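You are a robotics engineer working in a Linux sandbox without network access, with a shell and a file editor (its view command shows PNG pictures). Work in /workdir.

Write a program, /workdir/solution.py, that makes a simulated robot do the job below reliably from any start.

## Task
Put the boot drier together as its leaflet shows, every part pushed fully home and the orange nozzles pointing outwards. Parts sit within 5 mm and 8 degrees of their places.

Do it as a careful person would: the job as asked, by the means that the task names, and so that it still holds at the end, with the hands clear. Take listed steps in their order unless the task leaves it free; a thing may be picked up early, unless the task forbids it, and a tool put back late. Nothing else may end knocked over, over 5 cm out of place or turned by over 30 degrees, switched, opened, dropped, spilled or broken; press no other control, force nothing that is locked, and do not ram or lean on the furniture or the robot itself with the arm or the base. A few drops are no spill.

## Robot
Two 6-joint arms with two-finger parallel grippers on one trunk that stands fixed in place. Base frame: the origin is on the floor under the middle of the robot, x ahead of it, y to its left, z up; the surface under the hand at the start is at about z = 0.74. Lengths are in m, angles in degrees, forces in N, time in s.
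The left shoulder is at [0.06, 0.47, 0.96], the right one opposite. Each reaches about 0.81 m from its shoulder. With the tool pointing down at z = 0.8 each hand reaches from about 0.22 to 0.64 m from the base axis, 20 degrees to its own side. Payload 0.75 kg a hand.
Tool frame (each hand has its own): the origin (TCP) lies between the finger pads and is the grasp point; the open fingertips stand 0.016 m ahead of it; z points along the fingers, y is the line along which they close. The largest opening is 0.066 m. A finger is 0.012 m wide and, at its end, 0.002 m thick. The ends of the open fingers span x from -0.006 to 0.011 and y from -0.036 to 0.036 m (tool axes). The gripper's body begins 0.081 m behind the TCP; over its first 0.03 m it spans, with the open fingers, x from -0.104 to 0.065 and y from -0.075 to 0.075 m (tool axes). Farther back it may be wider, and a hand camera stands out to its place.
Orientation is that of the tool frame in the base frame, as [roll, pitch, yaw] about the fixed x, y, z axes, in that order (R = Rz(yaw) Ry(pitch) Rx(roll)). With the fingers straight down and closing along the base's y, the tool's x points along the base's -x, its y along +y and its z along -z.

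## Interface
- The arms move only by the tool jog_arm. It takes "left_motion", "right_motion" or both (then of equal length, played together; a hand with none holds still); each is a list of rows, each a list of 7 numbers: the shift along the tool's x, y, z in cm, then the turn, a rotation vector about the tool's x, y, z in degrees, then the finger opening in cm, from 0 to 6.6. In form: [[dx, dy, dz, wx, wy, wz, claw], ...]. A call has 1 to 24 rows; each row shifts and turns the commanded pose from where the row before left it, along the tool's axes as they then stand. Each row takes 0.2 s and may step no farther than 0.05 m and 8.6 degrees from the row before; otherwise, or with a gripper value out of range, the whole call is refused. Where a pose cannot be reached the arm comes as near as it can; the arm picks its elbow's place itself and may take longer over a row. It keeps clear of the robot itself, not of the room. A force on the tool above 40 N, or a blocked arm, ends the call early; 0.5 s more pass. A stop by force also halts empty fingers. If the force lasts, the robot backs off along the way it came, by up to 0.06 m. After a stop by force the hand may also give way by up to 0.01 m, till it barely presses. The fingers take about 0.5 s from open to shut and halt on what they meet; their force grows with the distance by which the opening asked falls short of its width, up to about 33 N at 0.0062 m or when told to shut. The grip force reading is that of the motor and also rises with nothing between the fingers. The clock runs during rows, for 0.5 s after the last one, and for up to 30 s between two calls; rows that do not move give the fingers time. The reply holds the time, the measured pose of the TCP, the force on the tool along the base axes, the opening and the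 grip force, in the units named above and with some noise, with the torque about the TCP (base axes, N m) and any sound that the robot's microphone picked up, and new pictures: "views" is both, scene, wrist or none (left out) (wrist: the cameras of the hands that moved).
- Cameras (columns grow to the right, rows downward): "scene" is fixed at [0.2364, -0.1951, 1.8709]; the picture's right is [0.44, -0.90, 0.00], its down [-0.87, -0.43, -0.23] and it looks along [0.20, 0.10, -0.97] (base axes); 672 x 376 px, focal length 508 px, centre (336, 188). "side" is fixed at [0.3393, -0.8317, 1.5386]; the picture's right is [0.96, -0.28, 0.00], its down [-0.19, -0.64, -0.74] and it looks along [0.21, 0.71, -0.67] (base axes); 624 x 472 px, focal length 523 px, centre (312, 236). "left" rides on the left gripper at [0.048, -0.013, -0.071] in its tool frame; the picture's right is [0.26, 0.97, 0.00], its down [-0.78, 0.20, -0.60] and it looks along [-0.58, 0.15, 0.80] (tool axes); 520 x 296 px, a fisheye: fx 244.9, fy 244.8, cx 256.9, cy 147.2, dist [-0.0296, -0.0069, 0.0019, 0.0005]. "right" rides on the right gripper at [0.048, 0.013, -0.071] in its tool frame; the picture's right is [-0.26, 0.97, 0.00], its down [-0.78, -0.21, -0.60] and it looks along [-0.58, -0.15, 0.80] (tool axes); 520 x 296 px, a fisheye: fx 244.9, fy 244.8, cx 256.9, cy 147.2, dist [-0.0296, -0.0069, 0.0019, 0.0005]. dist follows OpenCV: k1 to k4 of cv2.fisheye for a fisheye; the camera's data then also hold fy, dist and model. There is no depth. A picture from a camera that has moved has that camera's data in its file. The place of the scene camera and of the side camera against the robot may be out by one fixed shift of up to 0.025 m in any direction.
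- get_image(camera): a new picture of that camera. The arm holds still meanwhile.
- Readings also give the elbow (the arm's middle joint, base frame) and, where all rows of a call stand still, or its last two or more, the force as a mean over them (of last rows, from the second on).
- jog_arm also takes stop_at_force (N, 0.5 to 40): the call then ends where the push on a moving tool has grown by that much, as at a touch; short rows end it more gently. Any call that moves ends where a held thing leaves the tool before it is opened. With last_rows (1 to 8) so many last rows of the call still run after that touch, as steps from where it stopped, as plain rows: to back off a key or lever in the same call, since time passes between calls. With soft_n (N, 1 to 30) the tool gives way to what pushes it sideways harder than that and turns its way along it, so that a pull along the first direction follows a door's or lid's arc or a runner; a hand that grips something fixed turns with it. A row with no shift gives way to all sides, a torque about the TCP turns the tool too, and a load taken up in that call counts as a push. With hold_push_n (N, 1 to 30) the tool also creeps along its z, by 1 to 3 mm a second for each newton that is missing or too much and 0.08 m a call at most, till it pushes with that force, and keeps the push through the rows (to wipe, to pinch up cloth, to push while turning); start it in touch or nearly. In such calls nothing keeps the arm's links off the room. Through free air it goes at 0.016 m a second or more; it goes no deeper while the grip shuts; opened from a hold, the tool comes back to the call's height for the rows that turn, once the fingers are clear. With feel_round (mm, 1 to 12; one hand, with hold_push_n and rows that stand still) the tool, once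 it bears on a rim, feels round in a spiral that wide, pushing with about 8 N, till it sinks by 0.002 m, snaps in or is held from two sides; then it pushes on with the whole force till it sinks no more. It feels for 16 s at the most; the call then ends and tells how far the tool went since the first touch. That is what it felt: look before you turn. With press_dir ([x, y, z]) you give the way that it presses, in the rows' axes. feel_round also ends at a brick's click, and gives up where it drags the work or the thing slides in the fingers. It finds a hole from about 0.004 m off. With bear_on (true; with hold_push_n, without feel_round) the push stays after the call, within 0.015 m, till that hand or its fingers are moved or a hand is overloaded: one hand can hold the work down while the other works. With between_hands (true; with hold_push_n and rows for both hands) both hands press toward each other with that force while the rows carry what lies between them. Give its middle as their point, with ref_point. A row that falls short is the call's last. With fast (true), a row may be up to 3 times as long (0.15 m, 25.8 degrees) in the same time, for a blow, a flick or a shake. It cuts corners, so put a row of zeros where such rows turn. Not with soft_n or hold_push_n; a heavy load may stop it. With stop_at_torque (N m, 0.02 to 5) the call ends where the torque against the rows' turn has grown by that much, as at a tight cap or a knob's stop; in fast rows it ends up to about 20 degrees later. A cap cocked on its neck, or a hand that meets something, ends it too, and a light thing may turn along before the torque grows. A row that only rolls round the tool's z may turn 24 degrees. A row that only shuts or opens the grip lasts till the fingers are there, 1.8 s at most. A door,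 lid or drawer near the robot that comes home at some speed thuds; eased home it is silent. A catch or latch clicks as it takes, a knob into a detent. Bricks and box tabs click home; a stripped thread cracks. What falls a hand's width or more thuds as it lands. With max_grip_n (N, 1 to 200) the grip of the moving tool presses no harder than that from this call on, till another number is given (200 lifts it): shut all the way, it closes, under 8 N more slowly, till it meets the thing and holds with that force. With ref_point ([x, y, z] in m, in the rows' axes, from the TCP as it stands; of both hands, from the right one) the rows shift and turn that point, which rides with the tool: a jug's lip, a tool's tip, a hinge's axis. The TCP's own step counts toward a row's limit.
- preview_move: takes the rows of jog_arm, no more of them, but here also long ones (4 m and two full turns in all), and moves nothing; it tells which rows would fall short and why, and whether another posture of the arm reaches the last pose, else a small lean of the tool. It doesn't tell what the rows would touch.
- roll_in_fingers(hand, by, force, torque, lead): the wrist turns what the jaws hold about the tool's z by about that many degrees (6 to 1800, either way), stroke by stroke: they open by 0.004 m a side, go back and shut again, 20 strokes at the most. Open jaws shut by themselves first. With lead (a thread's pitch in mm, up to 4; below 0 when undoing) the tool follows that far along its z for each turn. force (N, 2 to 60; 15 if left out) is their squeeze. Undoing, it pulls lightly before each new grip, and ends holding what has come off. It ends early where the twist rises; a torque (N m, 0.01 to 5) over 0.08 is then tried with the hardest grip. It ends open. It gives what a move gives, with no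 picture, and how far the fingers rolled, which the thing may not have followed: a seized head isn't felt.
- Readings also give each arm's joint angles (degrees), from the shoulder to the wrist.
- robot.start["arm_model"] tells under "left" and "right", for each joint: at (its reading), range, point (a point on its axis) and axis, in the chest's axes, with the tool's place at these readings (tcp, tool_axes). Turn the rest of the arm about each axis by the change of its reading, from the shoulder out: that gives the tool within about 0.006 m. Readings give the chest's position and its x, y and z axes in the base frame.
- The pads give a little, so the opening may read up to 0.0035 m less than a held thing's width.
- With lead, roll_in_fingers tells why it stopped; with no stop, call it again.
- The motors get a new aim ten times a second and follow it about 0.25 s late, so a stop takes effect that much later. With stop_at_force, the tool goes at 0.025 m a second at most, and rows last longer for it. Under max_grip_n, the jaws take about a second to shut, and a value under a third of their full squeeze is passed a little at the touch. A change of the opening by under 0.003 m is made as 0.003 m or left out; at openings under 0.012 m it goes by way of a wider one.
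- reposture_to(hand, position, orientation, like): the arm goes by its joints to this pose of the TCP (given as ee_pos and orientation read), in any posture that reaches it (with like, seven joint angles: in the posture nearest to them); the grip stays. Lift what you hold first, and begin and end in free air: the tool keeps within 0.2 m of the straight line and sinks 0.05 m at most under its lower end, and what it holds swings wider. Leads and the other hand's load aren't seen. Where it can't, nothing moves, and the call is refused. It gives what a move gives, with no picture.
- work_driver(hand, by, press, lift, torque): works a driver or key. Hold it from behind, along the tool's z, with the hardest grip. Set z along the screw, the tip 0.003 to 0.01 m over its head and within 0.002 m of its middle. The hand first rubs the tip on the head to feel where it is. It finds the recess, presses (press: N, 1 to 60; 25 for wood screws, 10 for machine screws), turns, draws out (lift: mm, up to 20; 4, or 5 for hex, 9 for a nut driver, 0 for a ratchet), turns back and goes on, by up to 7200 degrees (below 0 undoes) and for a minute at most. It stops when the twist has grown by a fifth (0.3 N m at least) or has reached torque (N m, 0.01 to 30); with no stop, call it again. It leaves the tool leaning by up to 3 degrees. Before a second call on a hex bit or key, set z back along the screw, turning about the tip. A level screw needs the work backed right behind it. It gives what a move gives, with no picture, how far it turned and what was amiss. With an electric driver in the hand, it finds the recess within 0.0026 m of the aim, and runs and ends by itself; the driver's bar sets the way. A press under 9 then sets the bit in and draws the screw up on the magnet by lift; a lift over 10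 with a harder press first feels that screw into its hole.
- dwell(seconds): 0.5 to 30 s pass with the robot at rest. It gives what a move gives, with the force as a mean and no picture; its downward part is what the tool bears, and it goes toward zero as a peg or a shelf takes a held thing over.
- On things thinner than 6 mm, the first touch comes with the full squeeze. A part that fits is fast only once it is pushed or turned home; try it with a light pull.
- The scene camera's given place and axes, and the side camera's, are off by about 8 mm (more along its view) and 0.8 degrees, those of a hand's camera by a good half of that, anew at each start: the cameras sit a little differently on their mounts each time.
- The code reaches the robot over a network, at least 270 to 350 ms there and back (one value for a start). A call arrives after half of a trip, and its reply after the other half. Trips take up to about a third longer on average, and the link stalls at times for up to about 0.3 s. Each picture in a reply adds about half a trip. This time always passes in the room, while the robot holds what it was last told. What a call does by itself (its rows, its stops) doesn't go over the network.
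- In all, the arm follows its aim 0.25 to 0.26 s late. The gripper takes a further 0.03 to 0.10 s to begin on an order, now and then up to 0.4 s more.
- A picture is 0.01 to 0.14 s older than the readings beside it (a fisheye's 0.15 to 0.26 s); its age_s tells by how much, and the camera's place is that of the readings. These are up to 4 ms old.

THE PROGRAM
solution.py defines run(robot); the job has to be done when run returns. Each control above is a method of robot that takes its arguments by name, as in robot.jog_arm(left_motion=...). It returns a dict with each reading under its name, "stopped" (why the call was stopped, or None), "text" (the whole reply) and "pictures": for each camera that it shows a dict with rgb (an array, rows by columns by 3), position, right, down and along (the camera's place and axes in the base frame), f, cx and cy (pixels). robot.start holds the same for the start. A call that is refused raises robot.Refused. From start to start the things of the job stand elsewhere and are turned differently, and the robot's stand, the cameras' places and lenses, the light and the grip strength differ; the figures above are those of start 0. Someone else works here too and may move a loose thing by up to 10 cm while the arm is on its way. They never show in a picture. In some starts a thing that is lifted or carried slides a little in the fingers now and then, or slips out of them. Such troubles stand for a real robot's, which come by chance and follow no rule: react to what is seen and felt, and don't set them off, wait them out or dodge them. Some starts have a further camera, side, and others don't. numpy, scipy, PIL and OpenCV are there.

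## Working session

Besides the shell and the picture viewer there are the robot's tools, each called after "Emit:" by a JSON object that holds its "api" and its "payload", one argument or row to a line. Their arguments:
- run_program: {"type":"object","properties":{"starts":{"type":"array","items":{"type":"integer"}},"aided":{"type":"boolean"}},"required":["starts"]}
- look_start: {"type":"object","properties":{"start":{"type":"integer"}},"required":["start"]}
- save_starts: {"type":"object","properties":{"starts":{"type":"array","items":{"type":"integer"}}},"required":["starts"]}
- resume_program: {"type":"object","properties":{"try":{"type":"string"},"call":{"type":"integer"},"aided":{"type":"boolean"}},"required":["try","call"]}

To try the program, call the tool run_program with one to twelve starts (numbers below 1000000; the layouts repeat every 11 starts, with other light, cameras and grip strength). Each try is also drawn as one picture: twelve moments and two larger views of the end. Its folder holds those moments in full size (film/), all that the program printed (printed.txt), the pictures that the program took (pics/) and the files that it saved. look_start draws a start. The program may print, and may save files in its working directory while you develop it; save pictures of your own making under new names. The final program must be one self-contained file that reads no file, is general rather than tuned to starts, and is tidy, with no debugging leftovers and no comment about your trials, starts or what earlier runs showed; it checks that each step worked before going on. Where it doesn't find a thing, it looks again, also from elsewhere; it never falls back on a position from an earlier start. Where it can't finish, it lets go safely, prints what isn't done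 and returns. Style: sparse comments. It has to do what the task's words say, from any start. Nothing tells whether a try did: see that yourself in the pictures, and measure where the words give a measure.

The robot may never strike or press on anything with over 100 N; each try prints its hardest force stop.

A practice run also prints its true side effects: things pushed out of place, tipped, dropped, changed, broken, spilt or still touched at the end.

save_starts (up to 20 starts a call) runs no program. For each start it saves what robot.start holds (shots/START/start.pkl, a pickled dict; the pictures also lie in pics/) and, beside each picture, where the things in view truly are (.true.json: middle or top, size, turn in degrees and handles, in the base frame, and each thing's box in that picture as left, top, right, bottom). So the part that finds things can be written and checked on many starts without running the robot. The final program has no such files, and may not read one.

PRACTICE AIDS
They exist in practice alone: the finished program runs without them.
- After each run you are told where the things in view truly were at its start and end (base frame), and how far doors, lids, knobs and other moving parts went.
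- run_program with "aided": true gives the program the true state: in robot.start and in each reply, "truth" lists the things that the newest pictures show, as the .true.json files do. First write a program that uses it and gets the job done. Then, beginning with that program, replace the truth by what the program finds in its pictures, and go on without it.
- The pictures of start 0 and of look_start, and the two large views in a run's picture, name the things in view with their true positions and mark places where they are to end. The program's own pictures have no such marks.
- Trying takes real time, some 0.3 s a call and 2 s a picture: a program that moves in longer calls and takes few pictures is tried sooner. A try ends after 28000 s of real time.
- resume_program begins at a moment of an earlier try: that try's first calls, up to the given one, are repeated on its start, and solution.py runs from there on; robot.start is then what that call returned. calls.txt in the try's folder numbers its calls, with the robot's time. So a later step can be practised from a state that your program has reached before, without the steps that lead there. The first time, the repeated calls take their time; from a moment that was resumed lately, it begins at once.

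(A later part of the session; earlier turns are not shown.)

```bash
cd /workdir; wc -l lib/*.py; cat lib/a_geometry.py lib/b_shapes.py
```

```text
  124 lib/a_geometry.py
  169 lib/b_shapes.py
  103 lib/c_belief.py
  244 lib/d_vision.py
   24 lib/dev.py
  183 lib/e_arm.py
  239 lib/f_world.py
 1086 total
import cv2
import numpy as np
from scipy.spatial import ConvexHull, cKDTree
from scipy.spatial.transform import Rotation

# ---------------------------------------------------------------- geometry

X, Y, Z = np.eye(3)


def unit(v):
    return v / np.maximum(np.linalg.norm(v, axis=-1, keepdims=True), 1e-12)


def skew(v):
    return np.array([[0, -v[2], v[1]], [v[2], 0, -v[0]], [-v[1], v[0], 0]])


def shift(p):
    T = np.zeros(np.shape(p)[:-1] + (4, 4)) + np.eye(4)
    T[..., :3, 3] = p
    return T


def turn(axis, degrees):
    K, a = np.zeros((4, 4)), np.radians(degrees)[..., None, None]
    K[:3, :3] = skew(axis)
    return np.eye(4) + np.sin(a) * K + (1 - np.cos(a)) * (K @ K)


def pose(R, p=(0, 0, 0)):
    T = shift(p)
    T[:3, :3] = R
    return T


def small(d):
    return pose(cv2.Rodrigues(np.array(d[3:], float))[0], d[:3])


def gap(A, B):
    """The shift and the rotation vector that lead from pose A to pose B, along A's axes."""
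    D = inv(A) @ B
    return np.r_[D[:3, 3], Rotation.from_matrix(D[:3, :3]).as_rotvec()]


def inv(T):
    return np.linalg.inv(T)


def apply(T, P):
    return P @ T[:3, :3].T + T[:3, 3] if T.ndim == 2 else P @ T[:, :3, :3].swapaxes(1, 2) + T[:, None, :3, 3]


def adjoint(T):
    A = np.zeros((6, 6))
    A[:3, :3] = A[3:, 3:] = T[:3, :3]
    A[:3, 3:] = skew(T[:3, 3]) @ T[:3, :3]
    return A


def heading(v):
    return np.degrees(np.arctan2(v[..., 1], v[..., 0]))


def lean(T):
    return np.degrees(np.arccos(np.clip(T[..., 2, 2], -1, 1)))


def spread(mm, degrees):
    return np.diag(np.r_[np.ones(3) * mm / 1000, np.radians(np.ones(3) * degrees)] ** 2)


def world_spread(T, mm, degrees):
    """A spread that is given along the world's axes, along those of T."""
    A = adjoint(pose(T[:3, :3].T))
    return A @ spread(mm, degrees) @ A.T


def between(A, B, step):
    d = gap(A, B)
    n = int(np.ceil(max(np.linalg.norm(d[:3]) / step, np.linalg.norm(d[3:]) * 0.3 / step, 1)))
    return np.array([A @ small(d * k / n) for k in range(1, n + 1)])


class Chain:
    """Kinematics of an arm with a spherical wrist, from its shoulder."""
    USED = [0, 1, 3, 4, 5, 6]

    def __init__(self, start, side):
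        model = start["arm_model"][side]
        chest = pose(np.array(start["chest axes"]).T, start["chest position"])
        at = apply(chest, np.array([*model["point"], model["tcp"]]))
        self.shoulder, self.limits = at[1], np.array(model["range"])[self.USED]
        self.upper, self.fore, self.hand = (np.linalg.norm(at[a] - at[b]) for a, b in ((1, 3), (3, 5), (5, 7)))
        self.axis = Z * np.sign(model["axis"][0][2])
        self.bend = np.degrees(np.arccos((at[3] - at[1])[2] / self.upper)) - model["at"][1]

    def links(self, q):
        """Poses of the upper arm, the forearm, the wrist and the tool."""
        q = np.moveaxis(q, -1, 0)
        upper = turn(self.axis, q[0]) @ turn(Y, q[1] + self.bend)
        fore = upper @ shift(Z * self.upper) @ turn(Y, q[2] - self.bend)
        wrist = fore @ shift(Z * self.fore) @ turn(self.axis, q[3]) @ turn(Y, q[4])
        return upper, fore, wrist, wrist @ turn(self.axis, q[5]) @ shift(Z * self.hand)

    def tool(self, q):
        return self.links(q)[3]

    def rates(self, q):
        """The tool's motion along its own axes for a degree of each joint."""
        D = inv(self.tool(q)) @ self.tool(q + np.eye(6) * 1e-3)
        return np.vstack([D[:, :3, 3].T, D[:, 2, 1], D[:, 0, 2], D[:, 1, 0]]) / 1e-3

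    def solve(self, T):
        """Joint angles for tool poses, and the reach that is left."""
        w = T[..., :3, 3] - T[..., :3, 2] * self.hand
        d, a, b = np.linalg.norm(w, axis=-1), self.upper, self.fore
        acos = lambda c: np.degrees(np.arccos(np.clip(c, -1, 1)))
        lift = acos(w[..., 2] / d) - acos((d * d + a * a - b * b) / (2 * a * d)) - self.bend
        elbow = acos((d * d - a * a - b * b) / (2 * a * b)) + self.bend
        M, s = turn(Y, -lift - elbow) @ turn(Z, -heading(w)) @ T, self.axis[2]
        roll = heading(M[..., 2, :2] * [-1, 1])
        return np.stack([s * heading(w), lift, elbow, s * heading(M[..., :2, 2]), acos(M[..., 2, 2]), s * roll], -1), a + b - d
from a_geometry import *

# ---------------------------------------------------------------- shapes, built in mm

DARK, LIGHT, ORANGE, TEAL, GREEN = range(5)
BASE_TOP, SPIGOT, LONG, SHORT = 55.0, 19.5, 158.0, 88.0


def ring(a, b, r, z, x=0.0, y=0.0):
    """Corners of a rounded rectangle, a by b."""
    t = np.radians(np.add.outer([0, 90, 180, 270], [0, 30, 60, 90] if r > 0 else [45]))
    c = np.array([[1, 1], [-1, 1], [-1, -1], [1, -1]])[:, None] * [a / 2 - r, b / 2 - r]
    p = (c + r * np.stack([np.cos(t), np.sin(t)], -1)).reshape(-1, 2) + [x, y]
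    return np.c_[p, np.full(len(p), z)]


def upright(width, low, high, x, y):
    return np.array([[x + s * width / 2, y, z] for s, z in ((-1, low), (1, low), (1, high), (-1, high))])


class Shape:
    """Convex solids, with points along their edges and along the borders of their marks."""

    def __init__(self, tone, step=3.0):
        self.tone, self.step, self.solids, self.boxes, self.corners, self.rows = tone, step, [], [], [], []

    def edge(self, a, b, n1, n2, out, tone):
        length = np.linalg.norm(b - a)
        n = max(1, int(round(length / self.step)))
        for t in (np.arange(n) + 0.5) / n:
            self.rows.append([*(a + (b - a) * t) / 1000, *unit(b - a), *n1, *n2, *out, tone, length / n / 1000])

    def solid(self, *rings, edges=True):
        V = np.vstack(rings).astype(float)
        hull = ConvexHull(V)
        planes = hull.equations[np.unique(hull.equations.round(4), axis=0, return_index=True)[1]]
        self.solids.append((planes[:, :3], planes[:, 3] / 1000))
        self.boxes.append(np.array([V.max(0) + V.min(0), V.max(0) - V.min(0)]) / 2000)
        self.corners.append(V / 1000)
        for i, (corners, neighbours) in enumerate(zip(hull.simplices, hull.neighbors)):
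            for k, j in enumerate(neighbours):
                n1, n2 = hull.equations[i, :3], hull.equations[j, :3]
                if edges and j > i and n1 @ n2 < 0.99999:
                    self.edge(V[corners[k - 1]], V[corners[k - 2]], n1, n2, n1 + n2, self.tone)
        return self

    def mark(self, V, normal, tone=DARK, sides=None, inward=False):
        for k in range(len(V)) if sides is None else sides:
            a, b = V[k], V[(k + 1) % len(V)]
            out = unit(np.cross(b - a, normal))
            self.edge(a, b, normal, normal, out * np.sign(out @ (a - V.mean(0))) * (-1 if inward else 1), tone)
        return self

    def spigot(self, x, y, z):
        top = z + SPIGOT
        self.solid(ring(34.5, 26.5, 3, z, x, y), ring(34.5, 26.5, 3, top - 2, x, y), ring(30.5, 22.5, 2, top, x, y))
        for at, width in ((-12.4, 4.2), (-6, 3.5), (0, 3.5), (6, 3.5), (12.4, 4.2)):
            self.mark(ring(width, 21, 0, top - 1.4, x + at, y), Z)
        return self

    def done(self):
        A = np.array(self.rows).reshape(-1, 17)
        self.P, self.D, self.N1, self.N2, self.out = (A[:, i:i + 3] for i in range(0, 15, 3))
        self.tones, self.length = A[:, 15].astype(int), A[:, 16]
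        self.flat, self.V = np.all(self.N1 == self.N2, axis=1), np.vstack(self.corners)
        self.middle = np.average([b[0] for b in self.boxes], 0, [b[1].prod() for b in self.boxes])
        return self


def base_shape():
    S = Shape(LIGHT, 4.0).solid(ring(240, 150, 8, 3), ring(240, 150, 8, BASE_TOP - 4), ring(232, 142, 6, BASE_TOP),
                                ring(234, 144, 6, 0))
    for x in (-70, 70):
        S.spigot(x, -40, BASE_TOP).spigot(x, 40, BASE_TOP)
    return S.mark(ring(14.5, 70.4, 0, BASE_TOP), Z).mark(upright(201, 12, 41.5, 0, -75), -Y).done()


def pipe_shape(height):
    return Shape(DARK).solid(ring(42, 34, 5, 0), ring(42, 34, 5, height - SPIGOT)).spigot(0, 0, height - SPIGOT).done()


def paddle_shape():
    R = [ring(*r) for r in ((42, 34, 5, 0), (42, 34, 5, 23), (53.5, 16, 5, 41), (54.2, 15.5, 5, 71),
                            (45.5, 13.5, 5, 82), (23, 8.5, 3, 88))]
    S = Shape(TEAL).solid(*R[:2]).solid(*R[1:3]).solid(*R[2:])
    for side in (-1, 1):
        for x in (-15, -5, 5, 15):
            S.mark(upright(2.6, 46, 70, x, side * 8), side * Y, sides=(1, 3))
    return S.done()


def nozzle_shape():
    def section(outer, inner, width, r=4.5, rim=0.0):
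        a, b = np.array([outer[0], 0, outer[1]]), np.array([inner[0], 0, inner[1]])
        p = ring(np.linalg.norm(b - a) - 2 * rim, width - 2 * rim, r, 0)
        return (a + b) / 2 + p[:, :1] * unit(b - a) + p[:, 1:2] * Y

    mouth = ((38.5, 77.5), (49, 54), 31.5)
    R = [ring(42, 34, 4.5, 0), ring(42, 34, 4.5, 23), section((-17, 43), (20.5, 30), 34), section((-5, 58), (24, 39.5), 36),
         section((12.5, 69), (30, 44), 35), section(*mouth)]
    S = Shape(ORANGE)
    for a, b in zip(R, R[1:]):
        S.solid(a, b)
    return S.mark(section(*mouth, 0, 2.5), unit(np.array([23.5, 0, 10.5]))).done()


def filter_shape():
    S = Shape(GREEN, 2.5).solid(ring(14, 69.5, 1, 0), ring(14, 69.5, 1, 40))
    S.solid(ring(11.5, 35.5, 1, 40), ring(11.5, 35.5, 1, 60))
    for side in (-1, 1):
        S.mark(upright(58, 6, 35.5, 0, side * 7)[:, [1, 0, 2]], side * X, GREEN, inward=True)
    return S.done()


def tray_shape(a, b, height):
    return Shape(LIGHT, 6.0).solid(ring(a, b, 12, 0), ring(a, b, 12, height)).done()


def fingers_shape(width):
    S = Shape(DARK, 2.0)
    for side in (-1, 1):
        place = lambda points: (np.array(points) + Y * width * 500) * [1, side, 1]
        S.solid(place([(x, y, 16) for x in (-3.1, 6.9) for y in (0, 2.25)]),
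                place([(18.6, 24.7, -40), (18.6, 26, -40), (-27.7, 6.8, -56), (-27.7, 33.5, -56), (18.6, 8, -56), (18.6, 26, -56)]))
        S.solid(place([(17.4 + 9 * np.cos(a), y, -49.8 + 9 * np.sin(a)) for a in np.arange(18) * np.pi / 9 for y in (8, 26)]))
        S.solid(place([(x, y, z) for x in (-16, 18) for y in (7, 27) for z in (-57, -85)]), edges=False)
    return S.done()


def block_shape(*boxes):
    """Boxes (x from, x to, y from, y to, z from, z to) that hide things or stand in the way."""
    S = Shape(DARK)
    for b in boxes:
        S.solid([(x, y, z) for x in b[:2] for y in b[2:4] for z in b[4:]], edges=False)
    return S.done()


class Solid:
    def __init__(self, T, shape):
        self.T, self.shape = T, shape


def cast(origin, rays, bodies):
    """Distance, body number and tone of the first solid that each ray meets."""
    far, who = np.full(len(rays), np.inf), np.full(len(rays), -1)
    for k, body in enumerate(bodies):
        o, D = (origin - body.T[:3, 3]) @ body.T[:3, :3], rays @ body.T[:3, :3]
        for (N, d), (middle, half) in zip(body.shape.solids, body.shape.boxes):
            along = D @ (middle - o)
            i = np.flatnonzero((middle - o) @ (middle - o) - np.maximum(along, 0) ** 2 < half @ half)
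            if len(i):
                slope = D[i] @ N.T
                s = -(N @ o + d) / np.where(np.abs(slope) < 1e-9, 1e-9, slope)
                enter = np.where(slope < -1e-9, s, -np.inf).max(1)
                leave = np.where(slope >= -1e-9, s, np.inf).min(1)
                hit = (enter < leave) & (enter > 0) & (enter < far[i])
                far[i[hit]], who[i[hit]] = enter[hit], k
    return far, who, np.array([b.shape.tone for b in bodies] + [-1])[who]


def distance(points, bodies):
    """How far points are from the nearest box of these bodies."""
    far = np.full(points.shape[:-1], 1.0)
    for body in bodies:
        P = (points - body.T[:3, 3]) @ body.T[:3, :3]
        for middle, half in body.shape.boxes:
            d = np.abs(P - middle) - half
            far = np.minimum(far, np.linalg.norm(np.maximum(d, 0), axis=-1) + np.minimum(d.max(-1), 0))
    return far
```

```bash
cd /workdir; cat lib/c_belief.py lib/d_vision.py
```

```text
from b_shapes import *

# ---------------------------------------------------------------- belief: one Kalman filter over all poses


class Frame:
    """An uncertain pose in the frame of its parent (None: the world)."""

    def __init__(self, parent, value, shape=None):
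        self.parent, self.value, self.shape = parent, value, shape

    def local(self):
        return self.value

    def nudged(self, value, d):
        return value @ small(d)

    def rates(self):
        return np.eye(6)

    def line(self):
        return [self] + (self.parent.line() if self.parent else [])


class Joints(Frame):
    """The tool's pose by the joint readings, which are off by uncertain offsets."""

    def __init__(self, parent, chain):
        super().__init__(parent, np.zeros(6))
        self.chain, self.q = chain, np.zeros(6)

    def local(self):
        return self.chain.tool(self.q + self.value)

    def nudged(self, value, d):
        return value + d

    def rates(self):
        return self.chain.rates(self.q + self.value)


class Belief:
    def __init__(self):
        self.frames, self.P = [], np.zeros((0, 0))

    def slot(self, frame):
        k = self.frames.index(frame)
        return slice(6 * k, 6 * k + 6)

    def add(self, frame, cov):
        self.frames.append(frame)
        self.P = np.pad(self.P, (0, 6))
        self.loosen(frame, cov)
        self.refresh()
        return frame

    def drop(self, frame):
        self.P = np.delete(np.delete(self.P, self.slot(frame), 0), self.slot(frame), 1)
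        self.frames.remove(frame)

    def refresh(self):
        for f in sorted(self.frames, key=lambda f: len(f.line())):
            f.T = f.parent.T @ f.local() if f.parent else f.local()

    def loosen(self, frame, cov, keep=1.0):
        s = self.slot(frame)
        self.P[s] *= keep
        self.P[:, s] *= keep
        self.P[s, s] += cov

    def rates(self, a, b):
        """How b's pose in a's frame changes with the errors, along b's axes."""
        G, ours, theirs = np.zeros((6, len(self.P))), b.line(), a.line() if a else []
        for f in set(ours) ^ set(theirs):
            G[:, self.slot(f)] = adjoint(inv(b.T) @ f.T) @ f.rates() * (1 if f in ours else -1)
        return G

    def doubt(self, a, b):
        G = self.rates(a, b)
        return G @ self.P @ G.T

    def values(self):
        return [f.value for f in self.frames]

    def correct(self, values, d):
        for f, value, step in zip(self.frames, values, d.reshape(-1, 6)):
            f.value = f.nudged(value, step)
        self.refresh()

    def hang(self, frame, parent):
        """From now on the frame moves with this parent."""
        A = np.eye(len(self.P))
        A[self.slot(frame)] = self.rates(parent, frame)
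        self.P = A @ self.P @ A.T
        frame.parent, frame.value = parent, inv(parent.T) @ frame.T if parent else frame.T

    def assume(self, a, b, T, cov):
        """Takes in that b, as seen from a, stands where the world pose T now is."""
        G = self.rates(a, b)
        gain = np.linalg.solve(G @ self.P @ G.T + cov, G @ self.P).T
        self.P = self.P - gain @ G @ self.P
        self.P = (self.P + self.P.T) / 2
        self.correct(self.values(), gain @ gap(b.T, T))
from c_belief import *

# ---------------------------------------------------------------- pictures

MIX = np.array([[-1 / 3] * 3, [1 / 3] * 3, [1, -0.3, -0.7], [-1, 0.6, 0.4], [-0.6, 1, -0.4]], np.float32)
TABLE = 0.74
MODEL_ERROR = spread(0.2, 0.2)


def camera_pose(picture):
    axes = np.array([picture["right"], picture["down"], picture["along"]]).T
    return pose(Rotation.from_matrix(axes).as_matrix(), picture["position"])


class View:
    def __init__(self, picture, eye):
        self.eye, self.maps = eye, {}
        self.rgb = cv2.GaussianBlur(np.asarray(picture["rgb"], np.float32), (0, 0), 0.6)
        self.size = np.array(self.rgb.shape[1::-1])
        self.f = np.array([picture["f"], picture.get("fy", picture["f"])])
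        self.c = np.array([picture["cx"], picture["cy"]]) - 0.5
        self.dist = picture["dist"] if picture.get("model") == "fisheye" else None

    def bend(self, t):
        return t * (1 + sum(k * t ** (2 * i + 2) for i, k in enumerate(self.dist)))

    def project(self, points):
        P = (points - self.eye.T[:3, 3]) @ self.eye.T[:3, :3]
        if self.dist is None:
            return P[..., :2] / np.maximum(P[..., 2:], 1e-3) * self.f + self.c
        r = np.maximum(np.hypot(P[..., :1], P[..., 1:2]), 1e-9)
        return P[..., :2] / r * self.bend(np.minimum(np.arctan2(r, P[..., 2:]), 1.5)) * self.f + self.c

    def rays(self, U):
        p = (U - self.c) / self.f
        if self.dist is None:
            return unit(np.c_[p, np.ones(len(p))]) @ self.eye.T[:3, :3].T
        r = np.maximum(np.linalg.norm(p, axis=1), 1e-9)
        t = r.copy()
        for _ in range(6):
            t += r - self.bend(t)
        return np.c_[p / r[:, None] * np.sin(t)[:, None], np.cos(t)] @ self.eye.T[:3, :3].T

    def inside(self, U):
        ok = np.all((U > 4) & (U < self.size - 5), axis=-1)
        return ok if self.dist is None else ok & (np.linalg.norm((U - self.c) / self.f, axis=-1) < 1.0)

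    def slopes(self, T, P):
        """Pixels of a body's points, and how they change along the body's axes."""
        U = self.project(apply(T, P + np.eye(4, 3, -1)[:, None] * 1e-5))
        return U[0], np.moveaxis(U[1:] - U[0], 0, -1) / 1e-5

    def colours(self, U):
        U = U.astype(np.float32)
        return cv2.remap(self.rgb, U[..., 0], U[..., 1], cv2.INTER_CUBIC, borderMode=cv2.BORDER_REPLICATE)

    def lookup(self, image, U, *layer):
        p = np.clip(U + 0.5, 0, self.size - 1).astype(int)
        return image[(*layer, p[..., 1], p[..., 0])]

    def response(self, tone):
        """For 16 directions: how well an edge of this tone near each pixel agrees with that direction."""
        if tone not in self.maps:
            F = cv2.GaussianBlur(self.rgb, (0, 0), 0.7) @ MIX[tone]
            level = cv2.blur(self.rgb.mean(2), (5, 5)) + 30
            gx, gy = (-cv2.Sobel(F, cv2.CV_32F, i, 1 - i) / 8 / level for i in (1, 0))
            g = np.hypot(gx, gy) + 1e-6
            power, gx, gy = g * g / (g * g + 0.035 ** 2), gx / g, gy / g
            M = np.zeros((16, *g.shape), np.float32)
            for k, a in enumerate(np.arange(16) * np.pi / 8):
                agree = np.clip((gx * float(np.cos(a)) + gy * float(np.sin(a)) - 0.8) * 6, 0, 1)
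                M[k, 1:-1, 1:-1] = cv2.GaussianBlur(agree * power, (0, 0), 1.0)[1:-1, 1:-1]
            self.maps[tone] = M
        return self.maps[tone]

    def likeness(self, tone):
        """How well each pixel's colour suits a tone; the tone None stands for any strong colour."""
        if "tones" not in self.maps:
            ramp = lambda v, a, b: np.clip((v - a) / (b - a), 0, 1)
            U = self.project(np.stack(np.meshgrid(np.arange(0.25, 0.7, 0.01), np.arange(-0.6, 0.6, 0.01), TABLE), -1))
            table = np.r_[self.lookup(self.rgb, U[self.inside(U)]).mean(1), 130.0]
            level = self.rgb.mean(2) / np.median(table[table > 0.6 * np.percentile(table, 70)])
            grey = np.median(np.vstack([self.rgb[(level > 0.15) & (level < 0.55)], [[50.0] * 3]]), 0) + 5
            C = self.rgb * (grey.mean() / grey)
            r, g, b = C = np.moveaxis(C / (C.sum(2, keepdims=True) + 20), -1, 0)
            plain = ramp(np.ptp(C, axis=0), 0.16, 0.10)
            self.maps["tones"] = [ramp(level, 0.7, 0.52) * plain, ramp(level, 1.15, 1.35) * plain,
                                  ramp(r - g, 0.06, 0.11) * ramp(r - b, 0.13, 0.2) * ramp(r - g - 0.6 * (g - b), -0.01, 0.02),
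                                  ramp(np.minimum(g, b + 0.02) - r, 0.09, 0.14), ramp(g - np.maximum(r, b), 0.04, 0.08), 1 - plain]
        return self.maps["tones"][-1 if tone is None else tone]


def sector(n):
    return np.round(heading(n) / 22.5).astype(int) % 16


def rim(view, body):
    """The edge points of a body that face the camera: indices, pixels, outward normals and weights."""
    S = body.shape
    look = unit(apply(inv(body.T), view.eye.T[:3, 3]) - S.P)
    f1, f2 = (look * S.N1).sum(1), (look * S.N2).sum(1)
    i = np.flatnonzero(np.where(S.flat, f1 > 0.3, f1 * f2 < 0))
    U, J = view.slopes(body.T, S.P[i])
    t = np.einsum("nij,nj->ni", J, S.D[i])
    n = unit(t)[:, ::-1] * [1, -1]
    n *= np.sign(np.einsum("nij,nj,ni->n", J, S.out[i], n))[:, None]
    return i, U, n, np.minimum(np.linalg.norm(t, axis=1) * S.length[i] / 3, 1.5)


def outline(view, body, others=()):
    """Those of them that should show in the picture."""
    found = rim(view, body)
    i, U, n, w = (a[view.inside(found[1])] for a in found)
    S, eye = body.shape, view.eye.T[:3, 3]
    rays = view.rays(np.vstack([U - 0.5 * n, U + n, U + 3 * n]))
    far, who, tone = (a.reshape(3, -1) for a in cast(eye, rays, [body] + [b for b in others if b is not body]))
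    dist = np.linalg.norm(apply(body.T, S.P[i]) - eye, axis=1)
    seen = (who[0] == 0) & (far[0] > dist - 0.004) & (far[1] > dist - 0.006) & ((far[2] > dist - 0.006) | (who[2] == 0))
    keep = seen & (S.flat[i] | np.all((who[1:] != 0) & (tone[1:] != S.tones[i]), axis=0))
    return i[keep], U[keep], n[keep], w[keep]


def silhouette(view, body, border):
    """A stamp that averages inside a body's picture, less a border round it, and its corner from the body's middle."""
    S = body.shape
    U = np.clip(view.project(apply(body.T, S.V)) - view.project(apply(body.T, S.middle)), -250, 250)
    corner = np.floor(U.min(0)).astype(int) - border
    inner = np.zeros((np.ceil(U.max(0)).astype(int) - corner + border + 1)[::-1], np.float32)
    for V in np.split((U - corner) * 16, np.cumsum([len(c) for c in S.corners])[:-1]):
        cv2.fillConvexPoly(inner, cv2.convexHull(V.astype(np.int32)), 1.0, shift=4)
    outer = cv2.dilate(inner, np.ones((2 * border + 1,) * 2)) - inner
    return inner / inner.sum() - 0.7 * outer / outer.sum(), corner


def edges_near(view, U, n, tones, reach):
    """Up to three edges of the right tone along each normal: offsets and strengths."""
    s = np.arange(-reach - 1.5, reach + 2, 1.0)
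    line, side = U[:, None] + s[None, :, None] * n[:, None], n[:, None, ::-1] * [1, -1]
    C = (view.colours(line - side) + view.colours(line) + view.colours(line + side)) / 3
    F, level = np.einsum("nsc,nc->ns", C, MIX[tones]), C.mean(2)
    g = F[:, :-1] - F[:, 1:]
    a, b, c = g[:, :-2], g[:, 1:-1], g[:, 2:]
    contrast = np.where((b > a) & (b >= c) & (b > 0), b / ((level[:, 1:-2] + level[:, 2:-1]) / 2 + 30), 0)
    at = s[1:-2] + 0.5 + np.clip(0.5 * (a - c) / np.minimum(a - 2 * b + c, -1e-6), -0.5, 0.5)
    best = np.argsort(-contrast, axis=1)[:, :3]
    contrast = np.take_along_axis(contrast, best, 1)
    return np.take_along_axis(at, best, 1), contrast ** 3 / (contrast ** 3 + 0.04 ** 3)


class Fit:
    """Moves the belief until the bodies' outlines lie on the picture's edges; ends with keep()."""

    def __init__(self, belief, view, bodies, others):
        self.belief, self.view, self.bodies, self.others = belief, view, bodies, others
        G = np.vstack([belief.rates(view.eye, b) for b in bodies])
        root = np.linalg.cholesky(G @ belief.P @ G.T + np.eye(len(G)) * 1e-12)
        self.gain = np.linalg.solve(root, G @ belief.P).T
        self.root = dict(zip(bodies, np.split(root, len(bodies))))
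        self.start, self.z = belief.values(), np.zeros(len(G))
        self.terms, self.hits, self.shown = {}, dict.fromkeys(bodies, 0.0), dict.fromkeys(bodies, 0.0)

    def go(self, z):
        self.z = z
        self.belief.correct(self.start, self.gain @ z)

    def solve(self, terms):
        H, g = np.eye(len(self.z)), self.z.copy()
        for body, (Hb, gb) in terms.items():
            H, g = H + self.root[body].T @ Hb @ self.root[body], g + self.root[body].T @ gb
        self.go(self.z - np.linalg.solve(H, g))
        return H

    def refine(self, widths):
        for width in widths:
            found, self.terms = {}, {}
            for body in self.bodies:
                i, U, n, w = outline(self.view, body, self.others)
                self.hits[body], self.shown[body] = 0.0, w.sum()
                if len(i):
                    at, power = edges_near(self.view, U, n, body.shape.tones[i], int(np.ceil(2.5 * width + 1)))
                    found[body] = body.shape.P[i], n, w, (U * n).sum(1)[:, None] + at, power
            for _ in range(3):
                for body, (P, n, w, at, power) in found.items():
                    U, J = self.view.slopes(body.T, P)
                    r = (U * n).sum(1)[:, None] - at
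                    like = power * np.exp(-0.5 * (r / width) ** 2)
                    share = like / (like.sum(1, keepdims=True) + 0.15) * w[:, None] / (2 * width) ** 2
                    g = np.einsum("ni,nij->nj", n, J)
                    J = np.c_[g, np.cross(P, g)]
                    self.terms[body] = J.T @ (J * share.sum(1)[:, None]), J.T @ (share * r).sum(1)
                    self.hits[body] = w @ (power * np.exp(-0.5 * r ** 2)).max(1)
                last = self.z
                self.solve(self.terms)
        self.go(last)
        self.evidence = sum(self.hits.values()) - 0.35 * sum(self.shown.values()) - 0.5 * self.z @ self.z
        return self

    def search(self, tries=3, span=3.0):
        """Slides the outlines along the three most uncertain ways and refines the best places."""
        found = []
        for body in self.bodies:
            i, U, n, w = outline(self.view, body, self.others)
            P = body.shape.P[i]
            J = self.view.slopes(body.T, P)[1]
            found.append((U, np.concatenate([J, np.cross(P[:, None], J)], -1) @ self.root[body], n, w, body.shape.tones[i]))
        U, A, N, W, tones = map(np.concatenate, zip(*found))
        if W.sum() < 5:
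            return self.refine([1.0])
        pick = np.searchsorted(np.cumsum(W), (np.arange(160) + 0.5) / 160 * W.sum())
        _, size, ways = np.linalg.svd(A[pick].reshape(320, -1) / np.sqrt(160), full_matrices=False)
        size, ways = size[:3], ways[:3]
        step = max(1.5, (np.prod(2 * span * size + 1.5) / 40000) ** (1 / 3))
        grid = np.stack(np.meshgrid(*[np.arange(-int(span * s / step), int(span * s / step) + 1) * step / s for s in size]), -1)
        grid = grid[(grid * grid).sum(-1) <= span ** 2]
        score = -0.64 * (grid * grid).sum(1)
        for k in pick:
            score += self.view.lookup(self.view.response(tones[k])[sector(N[k])], U[k] + grid @ (A[k] @ ways.T).T)
        results = []
        for attempt in range(2 * tries):
            if attempt % 2 == 0:
                z = grid[np.argmax(score)]
                score[np.linalg.norm((grid - z) * size, axis=1) < 4] = -np.inf
            self.go(z @ ways)
            self.refine((6.0, 4.0, 2.5, 1.5, 0.8) if attempt % 2 else (2.0, 1.3, 0.8))
            results.append((self.evidence, self.z, self.terms, dict(self.hits), dict(self.shown)))
            if sum(self.hits.values()) > 0.72 * sum(self.shown.values()) or (attempt % 2 and not np.isfinite(score.max())):
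                break
        self.evidence, z, self.terms, self.hits, self.shown = max(results, key=lambda r: r[0])
        self.go(z)
        return self

    def quality(self, body):
        return self.hits[body] / (self.shown[body] + 2)

    def keep(self, bodies=()):
        """Takes in what was measured of these bodies, and forgets the rest."""
        terms = {}
        for body in bodies:
            H, g = self.terms[body]
            damp = np.linalg.inv(np.eye(6) + H @ MODEL_ERROR)
            terms[body] = damp @ H, damp @ g
        H = self.solve(terms)
        P = self.belief.P - self.gain @ (np.eye(len(H)) - np.linalg.inv(H)) @ self.gain.T
        self.belief.P = (P + P.T) / 2
```

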